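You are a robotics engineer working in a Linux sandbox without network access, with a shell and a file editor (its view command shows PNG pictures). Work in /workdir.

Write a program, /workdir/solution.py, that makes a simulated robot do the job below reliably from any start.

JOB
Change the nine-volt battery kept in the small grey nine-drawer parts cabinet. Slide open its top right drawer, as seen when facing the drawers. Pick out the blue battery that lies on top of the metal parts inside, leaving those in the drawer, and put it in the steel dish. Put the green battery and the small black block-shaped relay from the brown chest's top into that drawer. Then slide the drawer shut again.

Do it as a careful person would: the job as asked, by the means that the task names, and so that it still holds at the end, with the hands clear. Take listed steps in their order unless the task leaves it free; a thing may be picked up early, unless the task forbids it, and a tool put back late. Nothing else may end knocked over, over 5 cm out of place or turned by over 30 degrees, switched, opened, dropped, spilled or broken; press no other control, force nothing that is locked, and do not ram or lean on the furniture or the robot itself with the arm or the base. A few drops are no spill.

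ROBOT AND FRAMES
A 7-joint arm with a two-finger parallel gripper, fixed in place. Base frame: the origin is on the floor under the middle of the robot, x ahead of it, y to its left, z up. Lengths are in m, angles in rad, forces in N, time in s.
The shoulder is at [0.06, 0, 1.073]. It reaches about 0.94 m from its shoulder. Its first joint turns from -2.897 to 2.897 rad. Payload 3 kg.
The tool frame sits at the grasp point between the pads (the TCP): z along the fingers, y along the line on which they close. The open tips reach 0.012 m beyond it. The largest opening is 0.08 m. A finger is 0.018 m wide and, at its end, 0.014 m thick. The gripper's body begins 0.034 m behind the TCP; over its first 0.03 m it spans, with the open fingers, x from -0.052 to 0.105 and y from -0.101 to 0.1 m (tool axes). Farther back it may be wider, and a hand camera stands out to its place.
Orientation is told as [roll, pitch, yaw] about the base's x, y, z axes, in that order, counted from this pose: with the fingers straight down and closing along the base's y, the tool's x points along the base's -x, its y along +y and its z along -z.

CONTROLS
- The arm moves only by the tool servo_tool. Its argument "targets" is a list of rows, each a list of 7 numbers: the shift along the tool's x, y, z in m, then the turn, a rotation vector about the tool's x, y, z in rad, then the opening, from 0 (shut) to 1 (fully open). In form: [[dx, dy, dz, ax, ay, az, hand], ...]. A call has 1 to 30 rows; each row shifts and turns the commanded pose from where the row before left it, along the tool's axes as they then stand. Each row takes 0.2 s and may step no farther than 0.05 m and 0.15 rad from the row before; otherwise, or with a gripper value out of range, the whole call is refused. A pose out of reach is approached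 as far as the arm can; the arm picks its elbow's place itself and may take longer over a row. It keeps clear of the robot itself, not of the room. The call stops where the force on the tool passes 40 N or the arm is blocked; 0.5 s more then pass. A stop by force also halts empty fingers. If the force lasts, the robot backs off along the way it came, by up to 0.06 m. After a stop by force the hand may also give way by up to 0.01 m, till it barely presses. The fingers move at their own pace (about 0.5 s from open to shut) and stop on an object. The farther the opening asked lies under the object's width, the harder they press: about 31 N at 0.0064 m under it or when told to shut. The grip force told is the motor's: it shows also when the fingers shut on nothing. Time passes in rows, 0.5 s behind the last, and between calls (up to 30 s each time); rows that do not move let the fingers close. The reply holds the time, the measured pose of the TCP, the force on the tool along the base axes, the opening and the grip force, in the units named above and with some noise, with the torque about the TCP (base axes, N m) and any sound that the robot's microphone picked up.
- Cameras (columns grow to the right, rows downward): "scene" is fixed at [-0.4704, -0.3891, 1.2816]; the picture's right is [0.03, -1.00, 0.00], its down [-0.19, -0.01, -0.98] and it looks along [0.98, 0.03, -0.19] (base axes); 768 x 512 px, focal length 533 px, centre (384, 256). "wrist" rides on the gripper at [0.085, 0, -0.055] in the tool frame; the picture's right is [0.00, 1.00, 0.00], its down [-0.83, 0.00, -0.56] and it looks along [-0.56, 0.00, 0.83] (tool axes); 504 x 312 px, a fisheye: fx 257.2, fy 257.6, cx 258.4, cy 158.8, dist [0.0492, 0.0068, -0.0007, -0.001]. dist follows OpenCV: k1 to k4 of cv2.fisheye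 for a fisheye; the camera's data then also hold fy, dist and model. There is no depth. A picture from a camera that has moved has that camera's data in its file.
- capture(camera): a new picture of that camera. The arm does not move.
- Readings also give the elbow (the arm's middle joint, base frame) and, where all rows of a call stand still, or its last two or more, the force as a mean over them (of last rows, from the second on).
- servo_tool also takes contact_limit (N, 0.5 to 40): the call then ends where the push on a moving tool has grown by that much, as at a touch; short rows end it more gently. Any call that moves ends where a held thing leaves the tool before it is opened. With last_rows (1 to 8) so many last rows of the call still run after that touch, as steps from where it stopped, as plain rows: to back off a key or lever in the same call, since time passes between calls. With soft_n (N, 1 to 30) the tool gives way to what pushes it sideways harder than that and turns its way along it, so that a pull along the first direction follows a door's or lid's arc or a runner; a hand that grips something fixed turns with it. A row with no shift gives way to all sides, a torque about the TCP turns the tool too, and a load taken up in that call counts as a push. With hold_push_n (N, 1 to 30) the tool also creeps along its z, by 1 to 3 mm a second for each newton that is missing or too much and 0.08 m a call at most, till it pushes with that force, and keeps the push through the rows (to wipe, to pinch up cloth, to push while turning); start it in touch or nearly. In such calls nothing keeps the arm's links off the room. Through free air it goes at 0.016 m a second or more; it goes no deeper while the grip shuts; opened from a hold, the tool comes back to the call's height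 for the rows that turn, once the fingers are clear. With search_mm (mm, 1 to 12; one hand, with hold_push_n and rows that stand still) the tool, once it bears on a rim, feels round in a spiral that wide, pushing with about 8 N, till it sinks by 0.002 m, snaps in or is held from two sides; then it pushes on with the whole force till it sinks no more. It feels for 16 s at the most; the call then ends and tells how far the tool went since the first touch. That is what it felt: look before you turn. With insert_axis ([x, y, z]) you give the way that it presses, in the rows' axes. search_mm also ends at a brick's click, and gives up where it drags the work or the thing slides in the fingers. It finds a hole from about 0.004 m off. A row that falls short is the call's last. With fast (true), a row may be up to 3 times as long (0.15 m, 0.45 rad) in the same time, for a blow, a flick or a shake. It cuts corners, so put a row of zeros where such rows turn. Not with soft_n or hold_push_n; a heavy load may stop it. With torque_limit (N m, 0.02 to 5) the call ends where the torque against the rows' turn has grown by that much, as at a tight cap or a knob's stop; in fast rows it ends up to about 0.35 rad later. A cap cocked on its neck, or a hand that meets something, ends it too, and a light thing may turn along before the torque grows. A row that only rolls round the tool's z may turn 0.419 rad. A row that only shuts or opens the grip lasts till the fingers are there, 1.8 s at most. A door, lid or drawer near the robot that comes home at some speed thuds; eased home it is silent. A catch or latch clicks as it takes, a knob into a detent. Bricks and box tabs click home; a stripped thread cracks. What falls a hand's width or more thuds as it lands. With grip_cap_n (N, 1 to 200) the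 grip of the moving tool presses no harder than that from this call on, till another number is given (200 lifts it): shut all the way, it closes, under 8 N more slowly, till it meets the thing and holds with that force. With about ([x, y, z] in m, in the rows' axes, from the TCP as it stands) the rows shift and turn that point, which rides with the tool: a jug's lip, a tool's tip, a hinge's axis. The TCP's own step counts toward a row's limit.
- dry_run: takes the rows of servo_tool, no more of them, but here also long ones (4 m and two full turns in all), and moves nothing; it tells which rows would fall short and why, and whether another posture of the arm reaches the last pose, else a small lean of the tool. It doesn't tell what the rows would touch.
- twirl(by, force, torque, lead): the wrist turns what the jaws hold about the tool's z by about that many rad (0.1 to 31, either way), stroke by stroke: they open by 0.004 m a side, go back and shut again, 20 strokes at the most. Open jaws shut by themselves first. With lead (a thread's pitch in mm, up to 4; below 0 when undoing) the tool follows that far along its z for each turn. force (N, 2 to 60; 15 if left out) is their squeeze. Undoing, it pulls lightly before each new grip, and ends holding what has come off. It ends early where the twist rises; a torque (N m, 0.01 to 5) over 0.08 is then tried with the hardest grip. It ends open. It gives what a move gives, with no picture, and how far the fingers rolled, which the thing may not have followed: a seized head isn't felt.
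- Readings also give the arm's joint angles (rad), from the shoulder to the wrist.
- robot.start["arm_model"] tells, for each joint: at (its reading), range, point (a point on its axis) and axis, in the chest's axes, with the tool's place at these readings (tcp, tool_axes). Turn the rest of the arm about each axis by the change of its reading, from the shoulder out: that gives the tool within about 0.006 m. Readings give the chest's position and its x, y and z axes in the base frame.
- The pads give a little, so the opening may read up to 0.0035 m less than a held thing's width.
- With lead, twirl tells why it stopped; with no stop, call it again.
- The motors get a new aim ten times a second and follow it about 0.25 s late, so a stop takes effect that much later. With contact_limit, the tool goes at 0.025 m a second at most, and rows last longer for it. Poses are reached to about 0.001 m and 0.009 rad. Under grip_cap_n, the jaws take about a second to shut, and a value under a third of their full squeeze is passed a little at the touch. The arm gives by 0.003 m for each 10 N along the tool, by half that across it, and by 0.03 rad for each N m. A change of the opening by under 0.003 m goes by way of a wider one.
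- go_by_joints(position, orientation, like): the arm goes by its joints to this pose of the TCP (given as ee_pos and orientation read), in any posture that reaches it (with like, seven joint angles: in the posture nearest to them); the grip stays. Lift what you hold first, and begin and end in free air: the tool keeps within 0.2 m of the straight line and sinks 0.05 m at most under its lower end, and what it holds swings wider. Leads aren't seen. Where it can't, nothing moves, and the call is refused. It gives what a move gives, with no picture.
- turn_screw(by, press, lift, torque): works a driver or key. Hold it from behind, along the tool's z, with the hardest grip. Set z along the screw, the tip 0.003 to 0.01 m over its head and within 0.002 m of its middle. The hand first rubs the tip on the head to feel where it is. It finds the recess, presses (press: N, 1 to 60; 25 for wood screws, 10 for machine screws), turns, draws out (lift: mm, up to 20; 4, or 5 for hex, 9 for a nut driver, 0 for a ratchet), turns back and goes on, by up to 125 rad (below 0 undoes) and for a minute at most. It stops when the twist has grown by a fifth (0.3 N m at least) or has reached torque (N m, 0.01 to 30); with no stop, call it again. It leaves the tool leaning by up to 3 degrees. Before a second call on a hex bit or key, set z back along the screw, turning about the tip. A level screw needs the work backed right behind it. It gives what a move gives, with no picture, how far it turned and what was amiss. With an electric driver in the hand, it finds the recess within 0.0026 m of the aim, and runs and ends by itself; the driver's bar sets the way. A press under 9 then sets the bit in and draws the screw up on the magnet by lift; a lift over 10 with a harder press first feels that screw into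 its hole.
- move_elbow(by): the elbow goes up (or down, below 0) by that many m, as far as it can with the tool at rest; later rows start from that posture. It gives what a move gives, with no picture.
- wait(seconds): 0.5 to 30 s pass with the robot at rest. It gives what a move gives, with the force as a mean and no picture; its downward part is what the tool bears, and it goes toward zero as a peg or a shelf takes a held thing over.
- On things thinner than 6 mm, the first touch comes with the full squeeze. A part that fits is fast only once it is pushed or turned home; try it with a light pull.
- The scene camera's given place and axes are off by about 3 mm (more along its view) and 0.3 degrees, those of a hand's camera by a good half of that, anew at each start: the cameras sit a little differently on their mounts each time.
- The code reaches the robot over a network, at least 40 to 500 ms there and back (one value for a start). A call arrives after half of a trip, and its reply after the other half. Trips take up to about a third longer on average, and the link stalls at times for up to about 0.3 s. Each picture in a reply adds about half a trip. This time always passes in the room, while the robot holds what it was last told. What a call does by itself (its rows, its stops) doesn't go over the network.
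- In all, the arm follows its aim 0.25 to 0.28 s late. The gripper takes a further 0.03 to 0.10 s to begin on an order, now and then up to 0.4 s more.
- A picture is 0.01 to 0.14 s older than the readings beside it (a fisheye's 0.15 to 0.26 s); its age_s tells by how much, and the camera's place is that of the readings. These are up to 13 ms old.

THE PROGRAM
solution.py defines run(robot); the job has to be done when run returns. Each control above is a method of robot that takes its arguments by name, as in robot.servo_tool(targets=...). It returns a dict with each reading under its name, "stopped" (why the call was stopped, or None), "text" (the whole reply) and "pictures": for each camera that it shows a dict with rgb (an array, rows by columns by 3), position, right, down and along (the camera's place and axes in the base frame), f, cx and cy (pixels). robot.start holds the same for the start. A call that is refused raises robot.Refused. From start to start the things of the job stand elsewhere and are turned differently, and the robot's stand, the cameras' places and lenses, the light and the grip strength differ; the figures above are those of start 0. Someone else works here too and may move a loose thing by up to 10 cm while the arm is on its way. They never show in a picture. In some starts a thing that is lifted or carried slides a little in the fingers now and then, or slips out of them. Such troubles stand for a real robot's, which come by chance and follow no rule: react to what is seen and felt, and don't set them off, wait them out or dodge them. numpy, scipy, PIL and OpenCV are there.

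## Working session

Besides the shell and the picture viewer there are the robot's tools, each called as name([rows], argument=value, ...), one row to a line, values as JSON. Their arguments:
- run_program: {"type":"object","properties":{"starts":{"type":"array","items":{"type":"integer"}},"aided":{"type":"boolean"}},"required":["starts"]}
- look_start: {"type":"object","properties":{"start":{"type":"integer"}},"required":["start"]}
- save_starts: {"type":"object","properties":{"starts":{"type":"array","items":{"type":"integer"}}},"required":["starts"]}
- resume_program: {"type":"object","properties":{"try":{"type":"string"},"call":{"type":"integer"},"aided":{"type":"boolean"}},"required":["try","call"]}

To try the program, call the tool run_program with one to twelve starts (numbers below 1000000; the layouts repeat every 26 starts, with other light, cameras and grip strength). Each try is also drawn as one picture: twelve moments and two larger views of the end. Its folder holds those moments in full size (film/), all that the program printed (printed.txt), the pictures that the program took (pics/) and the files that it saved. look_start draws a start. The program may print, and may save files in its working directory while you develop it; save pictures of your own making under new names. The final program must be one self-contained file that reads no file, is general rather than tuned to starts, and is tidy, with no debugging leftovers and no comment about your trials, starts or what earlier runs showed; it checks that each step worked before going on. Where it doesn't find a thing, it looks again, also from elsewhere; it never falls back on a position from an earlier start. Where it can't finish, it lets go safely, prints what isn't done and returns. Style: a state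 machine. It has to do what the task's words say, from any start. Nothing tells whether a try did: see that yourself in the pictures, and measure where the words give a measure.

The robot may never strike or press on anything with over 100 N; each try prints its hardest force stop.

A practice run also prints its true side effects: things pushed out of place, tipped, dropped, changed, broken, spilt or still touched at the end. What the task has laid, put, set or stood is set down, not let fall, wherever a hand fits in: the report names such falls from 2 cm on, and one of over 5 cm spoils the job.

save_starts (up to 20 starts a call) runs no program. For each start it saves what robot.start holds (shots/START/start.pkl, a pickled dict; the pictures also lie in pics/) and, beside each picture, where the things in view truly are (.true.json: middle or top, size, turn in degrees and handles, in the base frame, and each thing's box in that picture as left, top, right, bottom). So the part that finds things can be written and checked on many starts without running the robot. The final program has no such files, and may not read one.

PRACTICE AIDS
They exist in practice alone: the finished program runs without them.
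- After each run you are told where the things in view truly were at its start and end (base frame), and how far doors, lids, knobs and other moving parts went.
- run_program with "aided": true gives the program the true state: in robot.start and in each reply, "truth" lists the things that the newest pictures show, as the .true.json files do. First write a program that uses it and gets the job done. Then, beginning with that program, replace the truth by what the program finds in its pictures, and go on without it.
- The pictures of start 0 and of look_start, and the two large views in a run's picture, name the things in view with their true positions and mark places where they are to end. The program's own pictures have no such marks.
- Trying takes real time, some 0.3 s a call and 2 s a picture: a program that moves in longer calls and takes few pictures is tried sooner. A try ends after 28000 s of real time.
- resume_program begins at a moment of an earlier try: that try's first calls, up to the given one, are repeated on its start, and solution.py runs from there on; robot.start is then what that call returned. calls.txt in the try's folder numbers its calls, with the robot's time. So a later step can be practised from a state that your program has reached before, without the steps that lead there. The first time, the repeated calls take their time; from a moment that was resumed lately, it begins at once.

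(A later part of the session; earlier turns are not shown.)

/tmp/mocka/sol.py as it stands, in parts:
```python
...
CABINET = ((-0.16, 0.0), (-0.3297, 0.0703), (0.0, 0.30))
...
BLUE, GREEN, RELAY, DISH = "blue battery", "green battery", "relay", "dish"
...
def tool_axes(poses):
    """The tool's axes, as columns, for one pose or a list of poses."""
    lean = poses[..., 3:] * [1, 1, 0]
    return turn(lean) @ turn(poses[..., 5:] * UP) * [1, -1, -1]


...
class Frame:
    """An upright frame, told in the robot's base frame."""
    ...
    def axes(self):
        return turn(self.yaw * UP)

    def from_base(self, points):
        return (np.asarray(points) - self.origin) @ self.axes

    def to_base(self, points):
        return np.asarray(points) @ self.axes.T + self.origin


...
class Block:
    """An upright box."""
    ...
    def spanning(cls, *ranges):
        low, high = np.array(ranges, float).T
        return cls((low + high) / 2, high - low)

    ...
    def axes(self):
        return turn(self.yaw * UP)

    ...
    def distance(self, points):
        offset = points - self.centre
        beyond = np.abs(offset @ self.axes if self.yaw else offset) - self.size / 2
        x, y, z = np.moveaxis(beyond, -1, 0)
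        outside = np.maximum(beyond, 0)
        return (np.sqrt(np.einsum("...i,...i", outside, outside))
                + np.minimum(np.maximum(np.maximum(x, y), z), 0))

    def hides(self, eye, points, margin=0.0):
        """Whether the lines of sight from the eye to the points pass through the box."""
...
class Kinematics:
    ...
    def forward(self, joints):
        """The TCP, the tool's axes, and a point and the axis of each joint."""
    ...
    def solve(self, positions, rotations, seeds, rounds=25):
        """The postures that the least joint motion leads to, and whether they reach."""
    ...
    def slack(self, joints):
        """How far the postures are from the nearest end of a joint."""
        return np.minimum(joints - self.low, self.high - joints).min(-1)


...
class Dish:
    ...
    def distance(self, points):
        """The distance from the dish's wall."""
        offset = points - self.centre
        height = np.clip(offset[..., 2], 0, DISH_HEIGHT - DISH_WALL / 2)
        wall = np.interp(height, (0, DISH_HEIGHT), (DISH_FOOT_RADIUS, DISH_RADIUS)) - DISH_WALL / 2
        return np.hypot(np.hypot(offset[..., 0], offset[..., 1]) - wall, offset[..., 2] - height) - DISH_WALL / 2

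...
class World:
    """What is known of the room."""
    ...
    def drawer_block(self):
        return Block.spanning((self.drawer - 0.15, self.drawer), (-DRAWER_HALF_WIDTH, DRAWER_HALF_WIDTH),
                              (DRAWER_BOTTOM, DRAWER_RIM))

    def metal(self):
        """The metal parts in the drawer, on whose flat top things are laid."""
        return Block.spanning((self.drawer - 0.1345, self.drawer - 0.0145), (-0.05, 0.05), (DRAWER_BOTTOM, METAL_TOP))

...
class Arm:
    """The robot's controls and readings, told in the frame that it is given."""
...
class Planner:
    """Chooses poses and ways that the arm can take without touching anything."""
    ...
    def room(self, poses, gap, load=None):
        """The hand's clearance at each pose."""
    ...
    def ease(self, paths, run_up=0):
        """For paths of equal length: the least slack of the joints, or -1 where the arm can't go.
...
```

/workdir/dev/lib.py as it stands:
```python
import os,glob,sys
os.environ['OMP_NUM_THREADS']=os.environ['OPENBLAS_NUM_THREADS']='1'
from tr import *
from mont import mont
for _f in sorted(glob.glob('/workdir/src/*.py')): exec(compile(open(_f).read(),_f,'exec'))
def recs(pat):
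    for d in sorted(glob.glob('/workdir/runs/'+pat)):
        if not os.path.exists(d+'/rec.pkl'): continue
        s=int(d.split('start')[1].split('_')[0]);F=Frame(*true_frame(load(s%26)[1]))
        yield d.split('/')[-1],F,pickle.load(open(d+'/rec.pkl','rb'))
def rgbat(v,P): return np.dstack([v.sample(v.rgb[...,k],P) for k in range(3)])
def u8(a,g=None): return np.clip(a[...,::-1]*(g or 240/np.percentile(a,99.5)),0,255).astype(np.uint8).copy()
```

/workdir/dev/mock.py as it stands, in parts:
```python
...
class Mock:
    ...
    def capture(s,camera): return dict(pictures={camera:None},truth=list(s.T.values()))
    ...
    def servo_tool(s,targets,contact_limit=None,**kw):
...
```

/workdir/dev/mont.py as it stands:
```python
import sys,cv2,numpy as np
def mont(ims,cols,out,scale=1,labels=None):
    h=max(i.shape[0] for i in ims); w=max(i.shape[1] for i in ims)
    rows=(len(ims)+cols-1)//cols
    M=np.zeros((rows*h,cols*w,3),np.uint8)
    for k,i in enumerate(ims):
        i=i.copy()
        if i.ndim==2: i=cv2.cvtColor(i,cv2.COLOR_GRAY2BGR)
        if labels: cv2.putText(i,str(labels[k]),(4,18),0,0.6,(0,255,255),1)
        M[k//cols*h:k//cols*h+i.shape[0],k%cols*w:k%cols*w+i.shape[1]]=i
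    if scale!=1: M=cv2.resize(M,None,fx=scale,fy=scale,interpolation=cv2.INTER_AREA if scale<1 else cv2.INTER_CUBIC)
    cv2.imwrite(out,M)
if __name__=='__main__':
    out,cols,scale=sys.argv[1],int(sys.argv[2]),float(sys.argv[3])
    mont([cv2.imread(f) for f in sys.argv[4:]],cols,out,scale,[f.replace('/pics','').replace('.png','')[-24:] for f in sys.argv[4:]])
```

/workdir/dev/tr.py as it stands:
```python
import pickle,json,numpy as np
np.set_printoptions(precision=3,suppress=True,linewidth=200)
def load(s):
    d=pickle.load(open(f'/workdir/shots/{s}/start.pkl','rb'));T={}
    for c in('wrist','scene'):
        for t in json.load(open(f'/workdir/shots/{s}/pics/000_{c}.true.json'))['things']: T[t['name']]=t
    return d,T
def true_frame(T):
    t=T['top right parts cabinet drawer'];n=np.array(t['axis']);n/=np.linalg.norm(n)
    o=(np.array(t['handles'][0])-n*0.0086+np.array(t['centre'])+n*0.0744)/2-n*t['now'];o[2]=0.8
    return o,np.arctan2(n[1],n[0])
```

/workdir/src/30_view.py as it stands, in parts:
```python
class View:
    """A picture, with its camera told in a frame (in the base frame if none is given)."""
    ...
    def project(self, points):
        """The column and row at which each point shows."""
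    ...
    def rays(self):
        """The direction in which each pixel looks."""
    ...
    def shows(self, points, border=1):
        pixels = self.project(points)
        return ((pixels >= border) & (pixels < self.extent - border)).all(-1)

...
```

```bash
cd /workdir && sed -n '/open_drawer/,$p' runs/006_start8/log.txt | grep -v 'seen\|capture' | cut -c1-190; echo; grep -v 'capture' runs/006_start17/log.txt | grep '==\|stopped\|heard' | cut -c1-250; grep -h 'by=' runs/006*/log.txt | cut -c1-250
```

```text
== open_drawer relay  drawer 0.0000
  30 t56.2 10r [0.0931 0.0023 0.2889] [0.  0.3 0. ] F [0.0, 0.0, 0.4] gap 0.08 q [ 0.6 -0.5  0.4  2.6  0.2  0.7  0.1] 
  31 t57.5 0r by=0.3 [0.0932 0.0024 0.2889] [0.  0.3 0. ] F [0.0, 0.3, -0.5] gap 0.08 q [ 0.8 -0.5  0.2  2.6  0.   0.7  0.2] out of reach, approached as far as the arm can: row 1
  32 t62.8 19r [ 0.0415 -0.0173  0.2532] [1.02 1.2  0.86] F [-0.8, -0.2, 0.3] gap 0.0223 q [ 0.8 -0.1  0.6  2.6 -1.8  1.4  1. ] 
  33 t65.9 13r contact=3 [ 0.0145 -0.0174  0.2512] [1.   1.21 0.87] F [-0.8, -0.7, 0.6] gap 0.0223 q [ 0.8  0.   0.6  2.5 -1.8  1.4  1. ] stopped in row 12: the force on the tool changed by 
  34 t67.1 2r [ 0.0153 -0.0164  0.2511] [1.   1.21 0.87] F [-0.1, 0.4, -0.9] gap 0.0222 q [ 0.8  0.   0.6  2.5 -1.8  1.4  1. ] 
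  35 t68.3 1r [ 0.0153 -0.0165  0.2511] [1.01 1.21 0.87] F [0.2, 0.6, 0.3] gap 0.0028 q [ 0.8  0.   0.6  2.5 -1.8  1.4  1. ] mean force: [-0.22, -0.22, 0.13]
  36 t74.2 26r contact=12 [ 0.1365 -0.0168  0.2512] [1.01 1.21 0.87] F [3.5, -1.9, 2.5] gap 0.0028 q [ 0.9 -0.3  0.7  2.8 -1.5  1.3  1. ] 
  37 t75.8 1r [ 0.1365 -0.0167  0.2512] [1.01 1.21 0.87] F [0.3, 1.0, -0.5] gap 0.0219 q [ 0.9 -0.3  0.7  2.8 -1.5  1.3  1. ] mean force: [0.03, 0.23, 0.16]
  38 t77.2 3r [ 0.1605 -0.0179  0.2511] [1.01 1.21 0.87] F [0.3, 0.6, 0.6] gap 0.0219 q [ 1.  -0.4  0.7  2.9 -1.5  1.3  1. ] 
  39 t80.8 0r by=0.3 [ 0.161  -0.0185  0.2511] [1.01 1.21 0.87] F [-0.1, 0.1, -0.3] gap 0.0219 q [ 1.1 -0.4  0.6  2.9 -1.5  1.4  1. ] out of reach, approached as far as the arm can: row 1
== pick blue battery  drawer 0.1211
== make_room blue battery  drawer 0.1211
== pick blue battery aside drawer 0.1211
== make_room blue battery aside drawer 0.1211
== give_up blue battery aside drawer 0.1211
cpu 43.5 undone ['blue battery', 'green battery', 'relay'] 0.12112739161725558

== find_cabinet None  drawer 0.0000
== survey None  drawer 0.0000
== pick green battery aside drawer 0.0000
  12 t21.3 21r contact=3 [ 0.0734 -0.0219  0.0192] [-0.01  0.23 -0.63] F [-0.8, 0.5, 0.6] gap 0.0501 q [ 1.3  0.3 -0.1  2.5 -0.4  0.1  1.4] stopped in row 21: the force on the tool changed by as much as was asked; the commanded pose now lies on the r
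== pick relay aside drawer 0.0000
== place relay aside drawer 0.0000
  26 t62.5 24r contact=2.5 [ 0.1391 -0.2     0.0175] [ 0. -0. -0.] F [0.4, -0.4, 0.7] gap 0.0131 q [ 1.6  0.4 -0.   2.2  0.   0.5  0.8] stopped in row 22: the force on the tool changed by as much as was asked; the commanded pose now lies on the r
== pick green battery aside drawer 0.0000
== open_drawer green battery  drawer 0.0000
  39 t90.7 14r contact=3 [ 0.0146 -0.014   0.2508] [0.91 1.28 0.95] F [-0.8, -0.5, -0.1] gap 0.0216 q [ 1.2  0.1  0.3  2.4 -1.8  1.5  0.9] stopped in row 12: the force on the tool changed by as much as was asked; the commanded pose now lies on the r
== pick blue battery  drawer 0.1222
== place blue battery  drawer 0.1222
== pick green battery  drawer 0.1222
== make_room green battery  drawer 0.1222
== pick green battery aside drawer 0.1222
  67 t159.9 6r [ 0.1192 -0.0486  0.0595] [0.62 0.48 2.23] F [-0.3, 0.0, 0.7] gap 0.0 q [ 1.6  0.3 -0.1  2.4 -1.   0.9 -0.6] stopped in row 6: the held thing left the tool; the commanded pose is now the measured one
== pick green battery  drawer 0.1222
  77 t189.8 6r [ 0.1256 -0.0581  0.0595] [0.62 0.48 2.23] F [0.0, -1.0, 0.2] gap 0.0 q [ 1.6  0.3 -0.1  2.4 -1.   0.9 -0.6] stopped in row 6: the held thing left the tool; the commanded pose is now the measured one
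== pick green battery  drawer 0.1222
== place green battery  drawer 0.1222
  92 t238.7 24r contact=2.5 [0.0948 0.0008 0.2757] [-0.   -0.54 -0.  ] F [0.2, -0.6, 0.9] gap 0.0257 q [ 1.2  0.1 -0.1  1.9  0.2  1.6  0.3] stopped in row 23: the force on the tool changed by as much as was asked; the commanded pose now lies on the r
== pick relay  drawer 0.1222
== place relay  drawer 0.1222
  105 t271.0 24r contact=2.5 [0.0285 0.0074 0.2729] [ 0.01  0.   -0.  ] F [0.1, 0.6, 0.2] gap 0.0134 q [ 1.2 -0.1 -0.   2.1 -0.   1.1  0.4] stopped in row 22: the force on the tool changed by as much as was asked; the commanded pose now lies on the r
== shut_drawer relay  drawer 0.1222
  111 t286.9 8r contact=9 [ 0.0126 -0.      0.2771] [0.01 0.43 0.  ] F [-2.0, -1.7, 1.2] gap 0.0001 q [ 1.  -0.2  0.1  2.4 -0.3  0.5  0.6] heard: click | stopped in row 8: the force on the tool changed by as much as was asked; the commanded pose now
== finish relay  drawer 0.0000
  10 t13.3 0r by=0.3 [0.0906 0.0016 0.2872] [0.  0.3 0. ] F [0.2, -0.2, -1.0] gap 0.0798 q [-1.4  0.1  0.2  2.   0.1  0.8 -0.5] out of reach, approached as far as the arm can: row 1
  20 t38.3 0r by=0.3 [0.0843 0.0013 0.3364] [-0. -0. -0.] F [0.2, -0.2, 0.4] gap 0.0794 q [-1.6  0.3  0.5  1.6 -0.1  1.3 -0.3] out of reach, approached as far as the arm can: row 1
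  23 t36.5 0r by=0.3 [ 0.0892 -0.0021  0.29  ] [0.   0.3  0.01] F [-0.1, -0.2, -0.1] gap 0.0801 q [ 0.6 -0.   0.5  2.1 -0.1  0.8  0.3] out of reach, approached as far as the arm can: row 1
  33 t63.1 0r by=0.3 [0.0857 0.0009 0.334 ] [ 0. -0.  0.] F [-0.5, 0.6, -0.7] gap 0.0799 q [ 0.8  0.1  0.2  1.7 -0.   1.3  0.3] out of reach, approached as far as the arm can: row 1
  10 t13.3 0r by=0.3 [ 0.091  -0.0006  0.2907] [0.  0.3 0. ] F [1.0, -0.5, 0.2] gap 0.0797 q [ 0.9  0.1 -0.1  2.   0.   0.7 -0. ] out of reach, approached as far as the arm can: row 1
  20 t39.2 0r by=0.3 [ 0.0838 -0.0021  0.3348] [ 0. -0. -0.] F [-0.8, 0.4, 0.0] gap 0.0796 q [ 0.5  0.2  0.3  1.6 -0.1  1.3  0. ] out of reach, approached as far as the arm can: row 1
  37 t82.7 0r by=0.3 [ 0.089  -0.      0.2892] [ 0.   0.3 -0. ] F [1.0, 0.1, 0.0] gap 0.0801 q [ 1.4 -0.4 -0.2  2.5 -0.3  0.8  0.7] out of reach, approached as far as the arm can: row 1
  47 t109.6 0r by=0.3 [ 0.0852 -0.0008  0.3348] [-0. -0.  0.] F [1.2, -0.8, 0.2] gap 0.0802 q [ 1.5 -0.3 -0.2  2.2 -0.1  1.2  0.5] out of reach, approached as far as the arm can: row 1
  10 t14.1 0r by=0.3 [0.0896 0.0039 0.2888] [ 0.    0.3  -0.01] F [0.0, -0.4, 0.3] gap 0.08 q [ 0.8  0.1 -0.   2.   0.   0.7 -0. ] out of reach, approached as far as the arm can: row 1
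  20 t40.1 0r by=0.3 [0.0832 0.0011 0.3348] [ 0. -0.  0.] F [-0.6, -0.7, -0.5] gap 0.0801 q [ 0.6  0.2  0.2  1.6 -0.1  1.3  0. ] out of reach, approached as far as the arm can: row 1
  10 t15.3 0r by=0.3 [ 0.0906 -0.0004  0.2861] [-0.   0.3  0. ] F [0.1, 0.7, -0.7] gap 0.0799 q [-1.1  0.1 -0.1  2.   0.2  0.8 -0.5] out of reach, approached as far as the arm can: row 1
  20 t42.3 0r by=0.3 [ 0.0858 -0.0001  0.3329] [-0. -0.  0.] F [-0.5, -0.1, 0.3] gap 0.0794 q [-1.2  0.2  0.   1.6 -0.   1.3 -0.4] out of reach, approached as far as the arm can: row 1
  25 t38.5 0r by=0.3 [0.0898 0.0004 0.2893] [-0.    0.3   0.01] F [0.5, -0.4, -1.2] gap 0.08 q [ 1.1  0.2  0.   1.9 -0.1  0.8  0.4] out of reach, approached as far as the arm can: row 1
  35 t63.6 0r by=0.3 [ 0.086  -0.0004  0.3339] [ 0.  0. -0.] F [-0.1, 0.1, 0.0] gap 0.0797 q [ 1.3  0.3 -0.3  1.5  0.1  1.3  0.2] out of reach, approached as far as the arm can: row 1
  31 t57.5 0r by=0.3 [0.0932 0.0024 0.2889] [0.  0.3 0. ] F [0.0, 0.3, -0.5] gap 0.08 q [ 0.8 -0.5  0.2  2.6  0.   0.7  0.2] out of reach, approached as far as the arm can: row 1
  39 t80.8 0r by=0.3 [ 0.161  -0.0185  0.2511] [1.01 1.21 0.87] F [-0.1, 0.1, -0.3] gap 0.0219 q [ 1.1 -0.4  0.6  2.9 -1.5  1.4  1. ] out of reach, approached as far as the arm can: row 1
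```

```bash
cd /workdir && sed -n '15,27p' runs/006_start17/log.txt | cut -c1-220; echo ...; sed -n '/make_room/,/place green/p' runs/006_start17/log.txt | grep -v capture | cut -c1-200; cat runs/006_start17/printed.txt | head; ls runs/006_start17; python - <<'E'
import pickle
d=pickle.load(open('shots/8/start.pkl','rb'));print(d['arm_model']['range'])
E
```

```text
     seen blue [-0.07   0.001  0.267]0/h17 green[ 0.073 -0.023  0.008]134/h17 relay[0.209 0.053 0.008]79/h16 dish [ 0.232 -0.111] clutter [[0.15, -0.36]] dr 0.0000
== pick green battery aside drawer 0.0000
  9 t14.3 8r [ 0.0864 -0.0206  0.0785] [-0.01  0.22 -0.63] F [-0.2, 1.2, -0.1] gap 0.0501 q [ 1.3  0.1 -0.1  2.6 -0.3  0.2  1.4] 
  10 capture wrist #4
     seen blue [-0.07   0.001  0.267]0/h17 green[ 0.073 -0.023  0.008]134/h17 relay[0.209 0.053 0.008]79/h16 dish [ 0.232 -0.111] clutter [[0.15, -0.36]] dr 0.0000
  11 t16.2 2r [ 0.0854 -0.0235  0.0776] [-0.01  0.22 -0.62] F [-0.1, -0.6, 0.6] gap 0.0501 q [ 1.3  0.1 -0.1  2.6 -0.3  0.2  1.4] 
  12 t21.3 21r contact=3 [ 0.0734 -0.0219  0.0192] [-0.01  0.23 -0.63] F [-0.8, 0.5, 0.6] gap 0.0501 q [ 1.3  0.3 -0.1  2.5 -0.4  0.1  1.4] stopped in row 21: the force on the tool changed by as much as was asked; the co
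  13 t23.0 1r [ 0.0735 -0.0218  0.0199] [-0.01  0.23 -0.63] F [0.4, 1.1, 2.8] gap 0.0256 q [ 1.3  0.3 -0.1  2.5 -0.4  0.1  1.4] mean force: [0.39, 0.1, 1.91]
  14 t24.8 5r [ 0.0858 -0.0226  0.0774] [-0.01  0.22 -0.63] F [-0.4, 0.7, 0.6] gap 0.0 q [ 1.3  0.1 -0.1  2.6 -0.3  0.2  1.4] 
== pick relay aside drawer 0.0000
  15 t39.6 19r [0.2094 0.0527 0.0737] [0.   0.   1.38] F [0.2, -0.6, 0.0] gap 0.034 q [ 1.3 -0.2 -0.1  2.9 -0.   0.4 -0.9] 
  16 capture wrist #5
     seen blue [-0.07   0.001  0.267]0/h17 relay[0.119 0.014 0.008]87/h16 green[ 0.091 -0.023  0.008]154/h17 dish [ 0.232 -0.111] clutter [[0.15, -0.36]] dr 0.0000
...
== make_room green battery  drawer 0.1222
== pick green battery aside drawer 0.1222
  61 t147.5 30r [ 0.1188 -0.0489  0.0594] [0.62 0.49 2.23] F [-0.1, 0.9, 0.3] gap 0.0642 q [ 1.6  0.3 -0.1  2.4 -1.   0.9 -0.6] 
  62 t148.4 1r [ 0.1188 -0.0489  0.0592] [0.62 0.48 2.23] F [-0.1, -0.5, 0.9] gap 0.0642 q [ 1.6  0.3 -0.1  2.4 -1.   0.9 -0.6] mean force: [-0.51, -0.14, 0.24]
     seen relay[ 0.139 -0.2    0.008]0/h16 green[ 0.093 -0.015  0.008]162/h17 blue [ 0.234 -0.111  0.012]0/h17 dish [ 0.232 -0.111] clutter [[0.15, -0.36]] dr 0.1222
  64 t151.1 2r [ 0.1192 -0.0488  0.0592] [0.62 0.49 2.24] F [0.3, -0.2, 0.4] gap 0.0642 q [ 1.6  0.3 -0.1  2.4 -1.   0.9 -0.6] 
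  65 t156.3 22r contact=3 [ 0.0925 -0.0144  0.0165] [0.62 0.48 2.24] F [0.1, -0.9, 0.1] gap 0.0642 q [ 1.6  0.4 -0.1  2.4 -1.2  0.8 -0.6] 
  66 t157.7 1r [ 0.0925 -0.0144  0.0165] [0.62 0.48 2.24] F [-0.5, -0.1, 0.2] gap 0.0255 q [ 1.6  0.4 -0.1  2.4 -1.2  0.8 -0.6] mean force: [0.15, -0.26, 0.11]
  67 t159.9 6r [ 0.1192 -0.0486  0.0595] [0.62 0.48 2.23] F [-0.3, 0.0, 0.7] gap 0.0 q [ 1.6  0.3 -0.1  2.4 -1.   0.9 -0.6] stopped in row 6: the held thing left the tool; the commanded pose is now th
== pick green battery  drawer 0.1222
  68 t166.8 30r [ 0.0926 -0.0354  0.335 ] [0.18 0.14 0.65] F [-0.4, 0.7, -0.4] gap 0.0801 q [ 1.5 -0.2 -0.1  2.2 -0.3  1.2  0. ] 
  69 t169.2 8r [ 0.0859 -0.0008  0.3349] [-0. -0.  0.] F [-0.1, 0.5, 0.7] gap 0.0801 q [ 1.4 -0.3 -0.2  2.2 -0.1  1.2  0.5] 
     seen relay[ 0.139 -0.2    0.008]0/h16 blue [ 0.234 -0.111  0.012]0/h17 green[ 0.1   -0.024  0.008]128/h17 dish [ 0.232 -0.111] clutter [[0.15, -0.36]] dr 0.1222
  71 t177.0 30r [ 0.1102 -0.1194  0.161 ] [0.62 0.49 2.23] F [0.1, 0.4, 0.3] gap 0.0458 q [ 1.7  0.2 -0.   2.2 -0.9  1.2 -0.8] 
  72 t179.2 7r [ 0.1249 -0.0559  0.0588] [0.62 0.49 2.23] F [0.6, -0.6, 1.1] gap 0.0458 q [ 1.6  0.3 -0.   2.4 -1.   0.9 -0.6] 
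     seen relay[ 0.139 -0.2    0.008]0/h16 blue [ 0.234 -0.111  0.012]0/h17 green[ 0.1   -0.024  0.008]128/h17 dish [ 0.232 -0.111] clutter [[0.15, -0.36]] dr 0.1222
  74 t181.4 2r [ 0.1265 -0.057   0.0586] [0.62 0.48 2.23] F [-0.3, -0.4, 0.5] gap 0.0458 q [ 1.6  0.3 -0.   2.4 -1.   0.9 -0.6] 
  75 t186.4 21r contact=3 [ 0.1002 -0.024   0.0156] [0.62 0.48 2.23] F [-0.4, -0.1, -0.4] gap 0.0458 q [ 1.6  0.4 -0.1  2.4 -1.1  0.8 -0.6] 
  76 t187.6 1r [ 0.1002 -0.024   0.0156] [0.62 0.49 2.24] F [0.5, 0.9, 0.5] gap 0.0254 q [ 1.6  0.4 -0.1  2.4 -1.2  0.8 -0.6] mean force: [0.45, 0.04, 0.07]
  77 t189.8 6r [ 0.1256 -0.0581  0.0595] [0.62 0.48 2.23] F [0.0, -1.0, 0.2] gap 0.0 q [ 1.6  0.3 -0.1  2.4 -1.   0.9 -0.6] stopped in row 6: the held thing left the tool; the commanded pose is now th
== pick green battery  drawer 0.1222
  78 t196.7 30r [ 0.0914 -0.0303  0.3348] [0.15 0.12 0.56] F [0.2, -0.2, -0.8] gap 0.0802 q [ 1.5 -0.3 -0.1  2.2 -0.2  1.2  0.1] 
  79 t198.9 7r [0.0852 0.0002 0.335 ] [-0.  0. -0.] F [-0.5, 0.2, 0.1] gap 0.0802 q [ 1.4 -0.3 -0.1  2.2 -0.   1.2  0.5] 
     seen relay[ 0.139 -0.2    0.008]0/h16 blue [ 0.234 -0.111  0.012]0/h17 green[ 0.108 -0.034  0.008]128/h17 dish [ 0.232 -0.111] clutter [[0.15, -0.36]] dr 0.1222
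  81 t206.6 30r [ 0.1091 -0.1194  0.1613] [0.62 0.48 2.23] F [0.2, -0.1, -0.1] gap 0.0463 q [ 1.7  0.2  0.   2.2 -0.9  1.2 -0.8] 
  82 t208.8 7r [ 0.1299 -0.0592  0.0589] [0.62 0.48 2.23] F [0.4, 0.1, -0.6] gap 0.0463 q [ 1.6  0.3 -0.   2.4 -1.   1.  -0.6] 
     seen relay[ 0.139 -0.2    0.008]0/h16 blue [ 0.234 -0.111  0.012]0/h17 green[ 0.108 -0.034  0.008]128/h17 dish [ 0.232 -0.111] clutter [[0.15, -0.36]] dr 0.1222
  84 t210.7 2r [ 0.1283 -0.0602  0.0586] [0.62 0.48 2.23] F [-0.3, -0.1, 0.3] gap 0.0463 q [ 1.6  0.3 -0.   2.4 -1.   1.  -0.6] 
  85 t215.9 22r contact=3 [ 0.0999 -0.0264  0.016 ] [0.62 0.48 2.23] F [-0.1, 0.0, 1.0] gap 0.0463 q [ 1.6  0.4 -0.1  2.4 -1.1  0.8 -0.6] 
  86 t217.7 1r [ 0.0999 -0.0265  0.016 ] [0.62 0.48 2.23] F [0.7, -0.4, -0.5] gap 0.0258 q [ 1.6  0.4 -0.1  2.4 -1.1  0.8 -0.6] mean force: [-0.07, -0.09, -0.01]
  87 t219.7 6r [ 0.1291 -0.0594  0.0587] [0.62 0.49 2.24] F [0.3, 0.2, 0.1] gap 0.0258 q [ 1.6  0.3 -0.   2.4 -1.   0.9 -0.6] 
== place green battery  drawer 0.1222
Done.
calls.txt
film
film.png
log.txt
pics
printed.txt
rec.pkl
solution.py
[[-2.86234, 2.86234], [-1.72788, 1.72788], [-2.86234, 2.86234], [0.10472, 3.03687], [-2.86234, 2.86234], [-0.57596, 3.12414], [-3.64774, 2.07694]]
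```

```bash
cd /workdir && sed -n '74,79p' runs/006_start17/calls.txt | cut -c1-200; cat > solution.py <<'E'
import cv2,numpy as np
def run(robot):
    ims=[]
    for k in range(8):
        ims.append(robot.capture(camera='wrist')['pictures']['wrist']['rgb'][120:,130:390,::-1])
        o=robot.servo_tool(targets=[[0,0,-0.008,0,0,0,0]])
        print(o['clock'],o['ee_pos'],o['finger_gap'],o['gripper_force'],o['wrist_force'],o['stopped'])
    cv2.imwrite('mine.png',np.clip(1.6*np.vstack([np.hstack(ims[:4]),np.hstack(ims[4:])]),0,255).astype(np.uint8))
E
```

```text
74 181.4 s servo_tool
75 186.4 s servo_tool
76 187.6 s servo_tool
77 189.8 s servo_tool
78 196.7 s servo_tool
79 198.9 s servo_tool
```

resume_program(try="006_start17", call=76)

```text
start 17: the program ran to its end; ended at 199 s after 16 calls; force stops 0; side effects: battery green is still touched; picture: runs/007_start17/film.png
truly, at the start (base frame, m): top right parts cabinet drawer middle [0.342, 0.555, 1.032], slid to 0.0004 (shut 0.0, open 0.125); blue nine-volt battery middle [0.34, 0.552, 1.067], turned -135.0 degrees; steel dish middle [0.047, 0.418, 0.82], turned -67.0 degrees; green nine-volt battery middle [0.222, 0.468, 0.808], turned -1.0 degrees; black relay middle [0.179, 0.318, 0.808], turned -56.0 degrees; aluminium power unit middle [0.349, 0.561, 1.047], turned -45.0 degrees
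truly, at the end (base frame, m): top right parts cabinet drawer middle [0.256, 0.469, 1.032], slid to 0.1224 (shut 0.0, open 0.125); blue nine-volt battery middle [0.046, 0.416, 0.812], turned -135.0 degrees; steel dish middle [0.047, 0.418, 0.82], turned -67.0 degrees; green nine-volt battery middle [0.157, 0.455, 0.842], turned -7.0 degrees; black relay middle [0.05, 0.546, 0.808], turned -135.0 degrees; finned heat sink middle [0.268, 0.48, 1.021], turned -135.0 degrees; bottom right parts cabinet drawer middle [0.342, 0.556, 0.838], slid to 0.0 (shut 0.0, open 0.125); aluminium power unit middle [0.263, 0.475, 1.047], turned -45.0 degrees; bottom middle parts cabinet drawer middle [0.251, 0.647, 0.838], slid to 0.0 (shut 0.0, open 0.125); yellow film capacitor middle [0.343, 0.557, 0.819], turned -125.0 degrees; green ring choke middle [0.252, 0.648, 0.915], turned -115.0 degrees; middle right parts cabinet drawer middle [0.342, 0.556, 0.935], slid to 0.0 (shut 0.0, open 0.125); middle middle parts cabinet drawer middle [0.251, 0.647, 0.935], slid to 0.0 (shut 0.0, open 0.125); top middle parts cabinet drawer middle [0.251, 0.647, 1.032], slid to 0.0 (shut 0.0, open 0.125); bottom left parts cabinet drawer middle [0.159, 0.739, 0.838], slid to 0.0 (shut 0.0, open 0.125); black electrolytic capacitor middle [0.16, 0.74, 0.827], turned -135.0 degrees
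truly, parts that move: top right parts cabinet drawer slides from 0 (shut) to 125 (open) mm: 0.4 at the start, -0 to 122.4 on the way, 122.4 at the end; top middle parts cabinet drawer slides from 0 (shut) to 125 (open) mm: 0 at the start, 0 to 0 on the way, 0 at the end; top left parts cabinet drawer slides from 0 (shut) to 125 (open) mm: 0 at the start, 0 to 0 on the way, 0 at the end; middle middle parts cabinet drawer slides from 0 (shut) to 125 (open) mm: 0 at the start, 0 to 0 on the way, 0 at the end; middle right parts cabinet drawer slides from 0 (shut) to 125 (open) mm: 0 at the start, 0 to 0 on the way, 0 at the end; middle left parts cabinet drawer slides from 0 (shut) to 125 (open) mm: 0 at the start, 0 to 0 on the way, 0 at the end; bottom right parts cabinet drawer slides from 0 (shut) to 125 (open) mm: 0 at the start, 0 to 0 on the way, 0 at the end; bottom middle parts cabinet drawer slides from 0 (shut) to 125 (open) mm: 0 at the start, 0 to 0 on the way, 0 at the end
189.0 [0.1961, 0.4497, 0.8215] 0.0257 33.0 [0.9, 0.1, -0.7] None
190.4 [0.1903, 0.4504, 0.8276] 0.0257 32.7 [-0.8, 0.5, -0.6] None
191.8 [0.1848, 0.4513, 0.8331] 0.0252 33.2 [0.4, 0.1, -1.3] None
193.3 [0.1792, 0.4516, 0.8385] 0.0252 33.1 [-0.6, -0.3, -0.5] None
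194.7 [0.1729, 0.4531, 0.845] 0.0252 32.9 [-0.4, 0.6, -0.5] None
196.1 [0.1679, 0.4536, 0.8497] 0.0252 33.1 [-0.6, -0.4, -0.6] None
197.5 [0.162, 0.4544, 0.8559] 0.0252 32.4 [0.4, 0.0, -0.6] None
198.9 [0.1562, 0.455, 0.8614] 0.0252 33.2 [-0.6, -0.2, -1.1] None
```

View /workdir/runs/007_start17/mine.png

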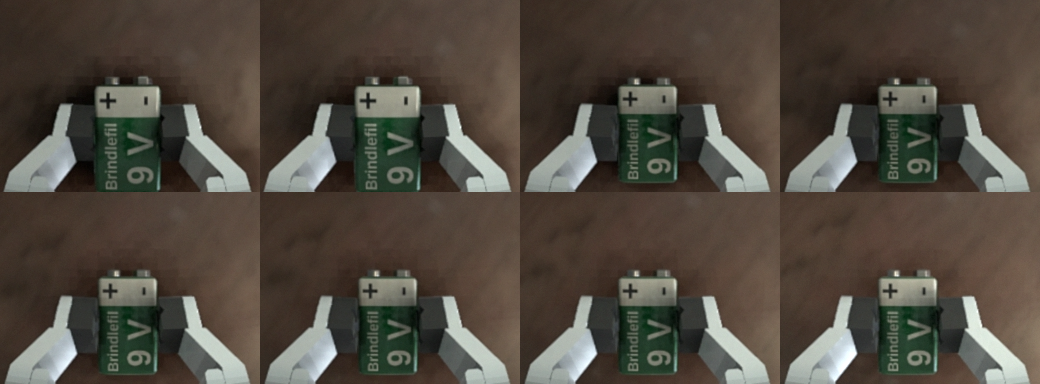

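```bash
cd /workdir/dev && cat > t9.py <<'E'
from lib import *
d,T=load(8);F=Frame(*true_frame(T))
class R: start=d
a=Arm(R);a.frame=F;K=a.kinematics
p=np.array([0.161,-0.0185,0.2511,1.01,1.21,0.87])
q,ok=K.solve(F.to_base(p[None,:3]),(F.axes@tool_axes(p))[None],np.array([1.,-0.4,0.7,2.9,-1.5,1.3,1.]));print(q,ok,K.slack(q))
t,Rr,P,A=K.forward(q);print(F.from_base(P[0]))
a.reading={'ee_pos':t[0],'orientation':Rotation.from_matrix(Rr[0]*[-1,1,-1]).as_euler('xyz'),'joint angles':q[0]}
pl=Planner(a,World(drawer=.121));print(pl.ease(p[None,None]),pl.room(p[None],.08),pl.room(p[None],.022))
w,f,s=P[0,5],A[0,4],A[0,5]
L=F.from_base([w+s*o-f*b for o,b in ((0, 0), (0.04, 0), (0.078, 0), (0.07, 0.07), (0.05, 0.14), (0, 0.22), (0, 0.32))]);print(L,pl.solid[-1],pl.solid[-1].distance(L))
E
python t9.py; ls ../runs/006_start8/film; python mont.py m1.png 2 0.8 $(ls ../runs/006_start8/film/* | tail -2)
```

```text
[[ 0.974 -0.388  0.696  2.861 -1.461  1.356  0.983]] [ True] [0.176]
[[ 0.518  0.093  0.273]
 [ 0.518  0.093  0.273]
 [ 0.635  0.115  0.566]
 [ 0.588  0.053  0.59 ]
 [ 0.352 -0.114  0.323]
 [ 0.352 -0.114  0.323]
 [ 0.238 -0.083  0.251]]
[-1.] [0.029] [0.019]
[[ 0.352 -0.114  0.323]
 [ 0.373 -0.088  0.301]
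 [ 0.393 -0.064  0.279]
 [ 0.425 -0.049  0.341]
 [ 0.451 -0.043  0.408]
 [ 0.465 -0.052  0.501]
 [ 0.517 -0.024  0.582]] Block(centre=array([ 0.518,  0.093, -0.027]), size=array([0.18, 0.18, 0.74]), yaw=0.0) [0.139 0.106 0.075 0.053 0.08  0.167 0.24 ]
00_0s.png
01_5s.png
02_15s.png
03_30s.png
04_36s.png
05_42s.png
06_49s.png
07_56s.png
08_63s.png
09_74s.png
10_81s.png
11_81s.png
```

View /workdir/dev/m1.png

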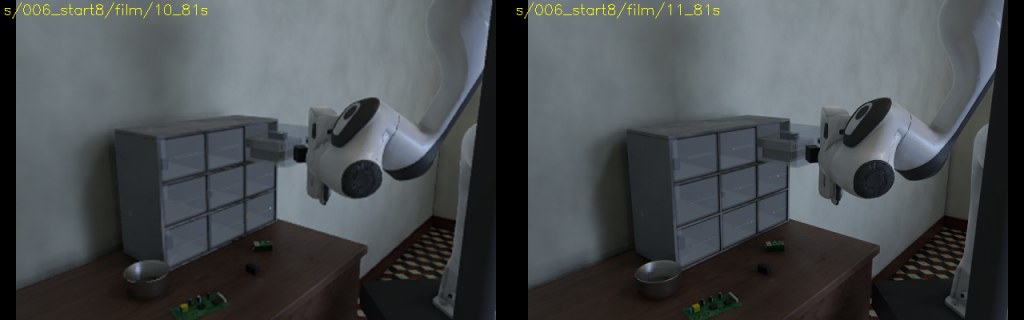

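```bash
cd /workdir/dev && cat >> lib.py <<'E'
NAMES={'blue nine-volt battery':BLUE,'green nine-volt battery':GREEN,'black relay':RELAY,'steel dish':DISH,'small green circuit board':'board'}
def truths(r,F):
    return {NAMES[t['name']]:Block(F.from_base(t['centre']),np.array(t['size']),np.radians(t['yaw'])-F.yaw) for t in r['truth'] or [] if t['name'] in NAMES}
E
cat > t10.py <<'E'
from lib import *
for n,F,R in recs('00[56]*'):
    S={}
    for k,r in enumerate(R[2:]):
        v=View(r['pic'],F);T=truths(r,F);rays=v.rays();l=np.log(cv2.GaussianBlur(v.rgb,(0,0),1)+4)
        c=np.dstack([l[...,0]-l[...,1],l[...,2]-l[...,1],l[...,1]]);up=np.indices(c.shape[:2])[0]<215
        w=World(drawer=r['drawer'])
        far=v.eye+rays*.45;P=v.eye-rays*v.eye[2]/np.minimum(rays[...,2:],-1e-3)
        M={m:b.hides(v.eye,far,.004) for m,b in T.items()};anyo=np.any(list(M.values()),0)
        free=up&~w.drawer_block().hides(v.eye,P,.02)&~Block.spanning(*CABINET).hides(v.eye,P,.01)
        wood=free&~anyo&(P[...,0]<.27)&(P[...,0]>0)&(P[...,1]<.08)&(P[...,1]>-.7)&(rays[...,2]<-.45)
        if wood.sum()>8000:
            W=np.median(c[wood],0);S.setdefault('wood',[]).append(W);S.setdefault('wsd',[]).append(c[wood].std(0))
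            for m in(GREEN,RELAY,'board',DISH):
                if m in T and T[m].foot<.002:
                    b=replace(T[m],size=T[m].size*[.8,.8,.1],centre=T[m].centre*[1,1,0.5 if m=='board' else 1.9]);k=b.hides(v.eye,far)&free&(rays[...,2]<-.45)
                    if k.sum()>40 and not(m==DISH and BLUE in T and T[BLUE].foot<.1): S.setdefault(m[:5],[]).append(np.median(c[k],0)-W)
        elif r['drawer']>.1 and v.eye[2]>.33:
            W=np.median(c[w.metal().hides(v.eye,far,-.01)&up&~anyo],0);S.setdefault('metal',[]).append(W)
            for m in(GREEN,RELAY,BLUE):
                if m in T and abs(T[m].foot-.258)<.002:
                    k=T[m].hides(v.eye,far,-.002)&up
                    if k.sum()>900: S.setdefault('m'+m[:4],[]).append(np.median(c[k],0)-W)
    print(n[9:],*[f"{m} {' '.join('%d'%x for x in 100*np.median(a,0))}|" for m,a in sorted(S.items())])
E
python t10.py
```

```text
2 board -75 -35 0| dish -21 8 48| green -38 -2 84| metal -15 13 475| mgree -12 -19 -27| relay -21 14 -43| wood 11 -4 379| wsd 3 2 13|
7 board -71 -33 18| dish -23 10 14| green -34 -1 70| mblue -4 15 -34| metal -6 5 464| mgree -10 -20 -22| relay -23 13 -30| wood 22 -13 375| wsd 3 2 12|
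8 board -53 -21 14| dish -20 13 -6| green -53 -10 50| mblue -3 12 -14| metal -9 6 426| mgree -17 -21 -8| relay -25 16 -69| wood 20 -12 357| wsd 4 2 17|
0 board -73 -30 27| dish -27 10 4| green -71 -15 38| metal -1 -2 443| mgree -54 -42 -26| relay -24 15 -38| wood 29 -24 372| wsd 3 2 19|
11 board -78 -36 20| dish -25 11 41| green -45 -4 68| metal -9 6 422| mgree -19 -23 -45| mrela 2 -2 -119| relay -27 13 -25| wood 21 -14 338| wsd 4 2 15|
13 board -77 -35 5| dish -24 12 9| green -53 -9 70| metal -6 1 471| mgree -37 -33 -33| relay -23 14 -25| wood 22 -18 374| wsd 3 2 17|
17 board -70 -34 15| dish -23 10 57| green -43 -7 64| mblue -2 11 -21| metal -9 1 444| mgree -7 -18 -8| relay -22 13 -39| wood 19 -18 372| wsd 3 2 13|
22 board -66 -28 8| dish -25 11 20| green -40 -2 72| metal -9 2 469| mgree -21 -24 -56| mrela 2 0 -19| relay -20 12 -31| wood 18 -17 373| wsd 4 2 14|
3 board -80 -37 9| dish -24 11 1| green -45 -5 75| metal -12 9 465| mgree -13 -21 -32| relay -24 16 -33| wood 17 -9 368| wsd 3 2 13|
5 board -77 -35 8| dish -24 10 33| green -46 -6 70| mblue -3 14 -17| metal -12 5 462| mgree -14 -22 -19| relay -24 12 -32| wood 16 -12 388| wsd 3 2 14|
8 board -72 -31 19| dish -20 12 -1| green -56 -10 43| relay -26 15 -70| wood 21 -12 358| wsd 3 2 17|
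```

```bash
cd /workdir/dev && cat > t11.py <<'E'
from lib import *
ims=[];L=[]
for n,F,R in recs('006*'):
    a=[];b=[]
    for k,r in enumerate(R):
        v=View(r['pic'],F);T=truths(r,F)
        if r['load']: continue
        if r['drawer']>.1 and v.eye[2]>.33: a.append((k,u8(v.rgb[30:250,150:370],1.5)))
        elif BLUE in T and T[BLUE].foot<.1 and v.shows(T[BLUE].centre,40):
            u,w=v.project(T[BLUE].centre).astype(int).clip(110,v.extent-110);b.append((k,u8(v.rgb[w-110:w+110,u-110:u+110],2.2)))
    for k,i in a[:2]+a[-2:]+b[:1]+b[-1:]: ims.append(i);L.append(f'{n[9:]}:{k}')
mont(ims,6,'m1.png',1,L)
E
python t11.py
```

```text
(no output)
```

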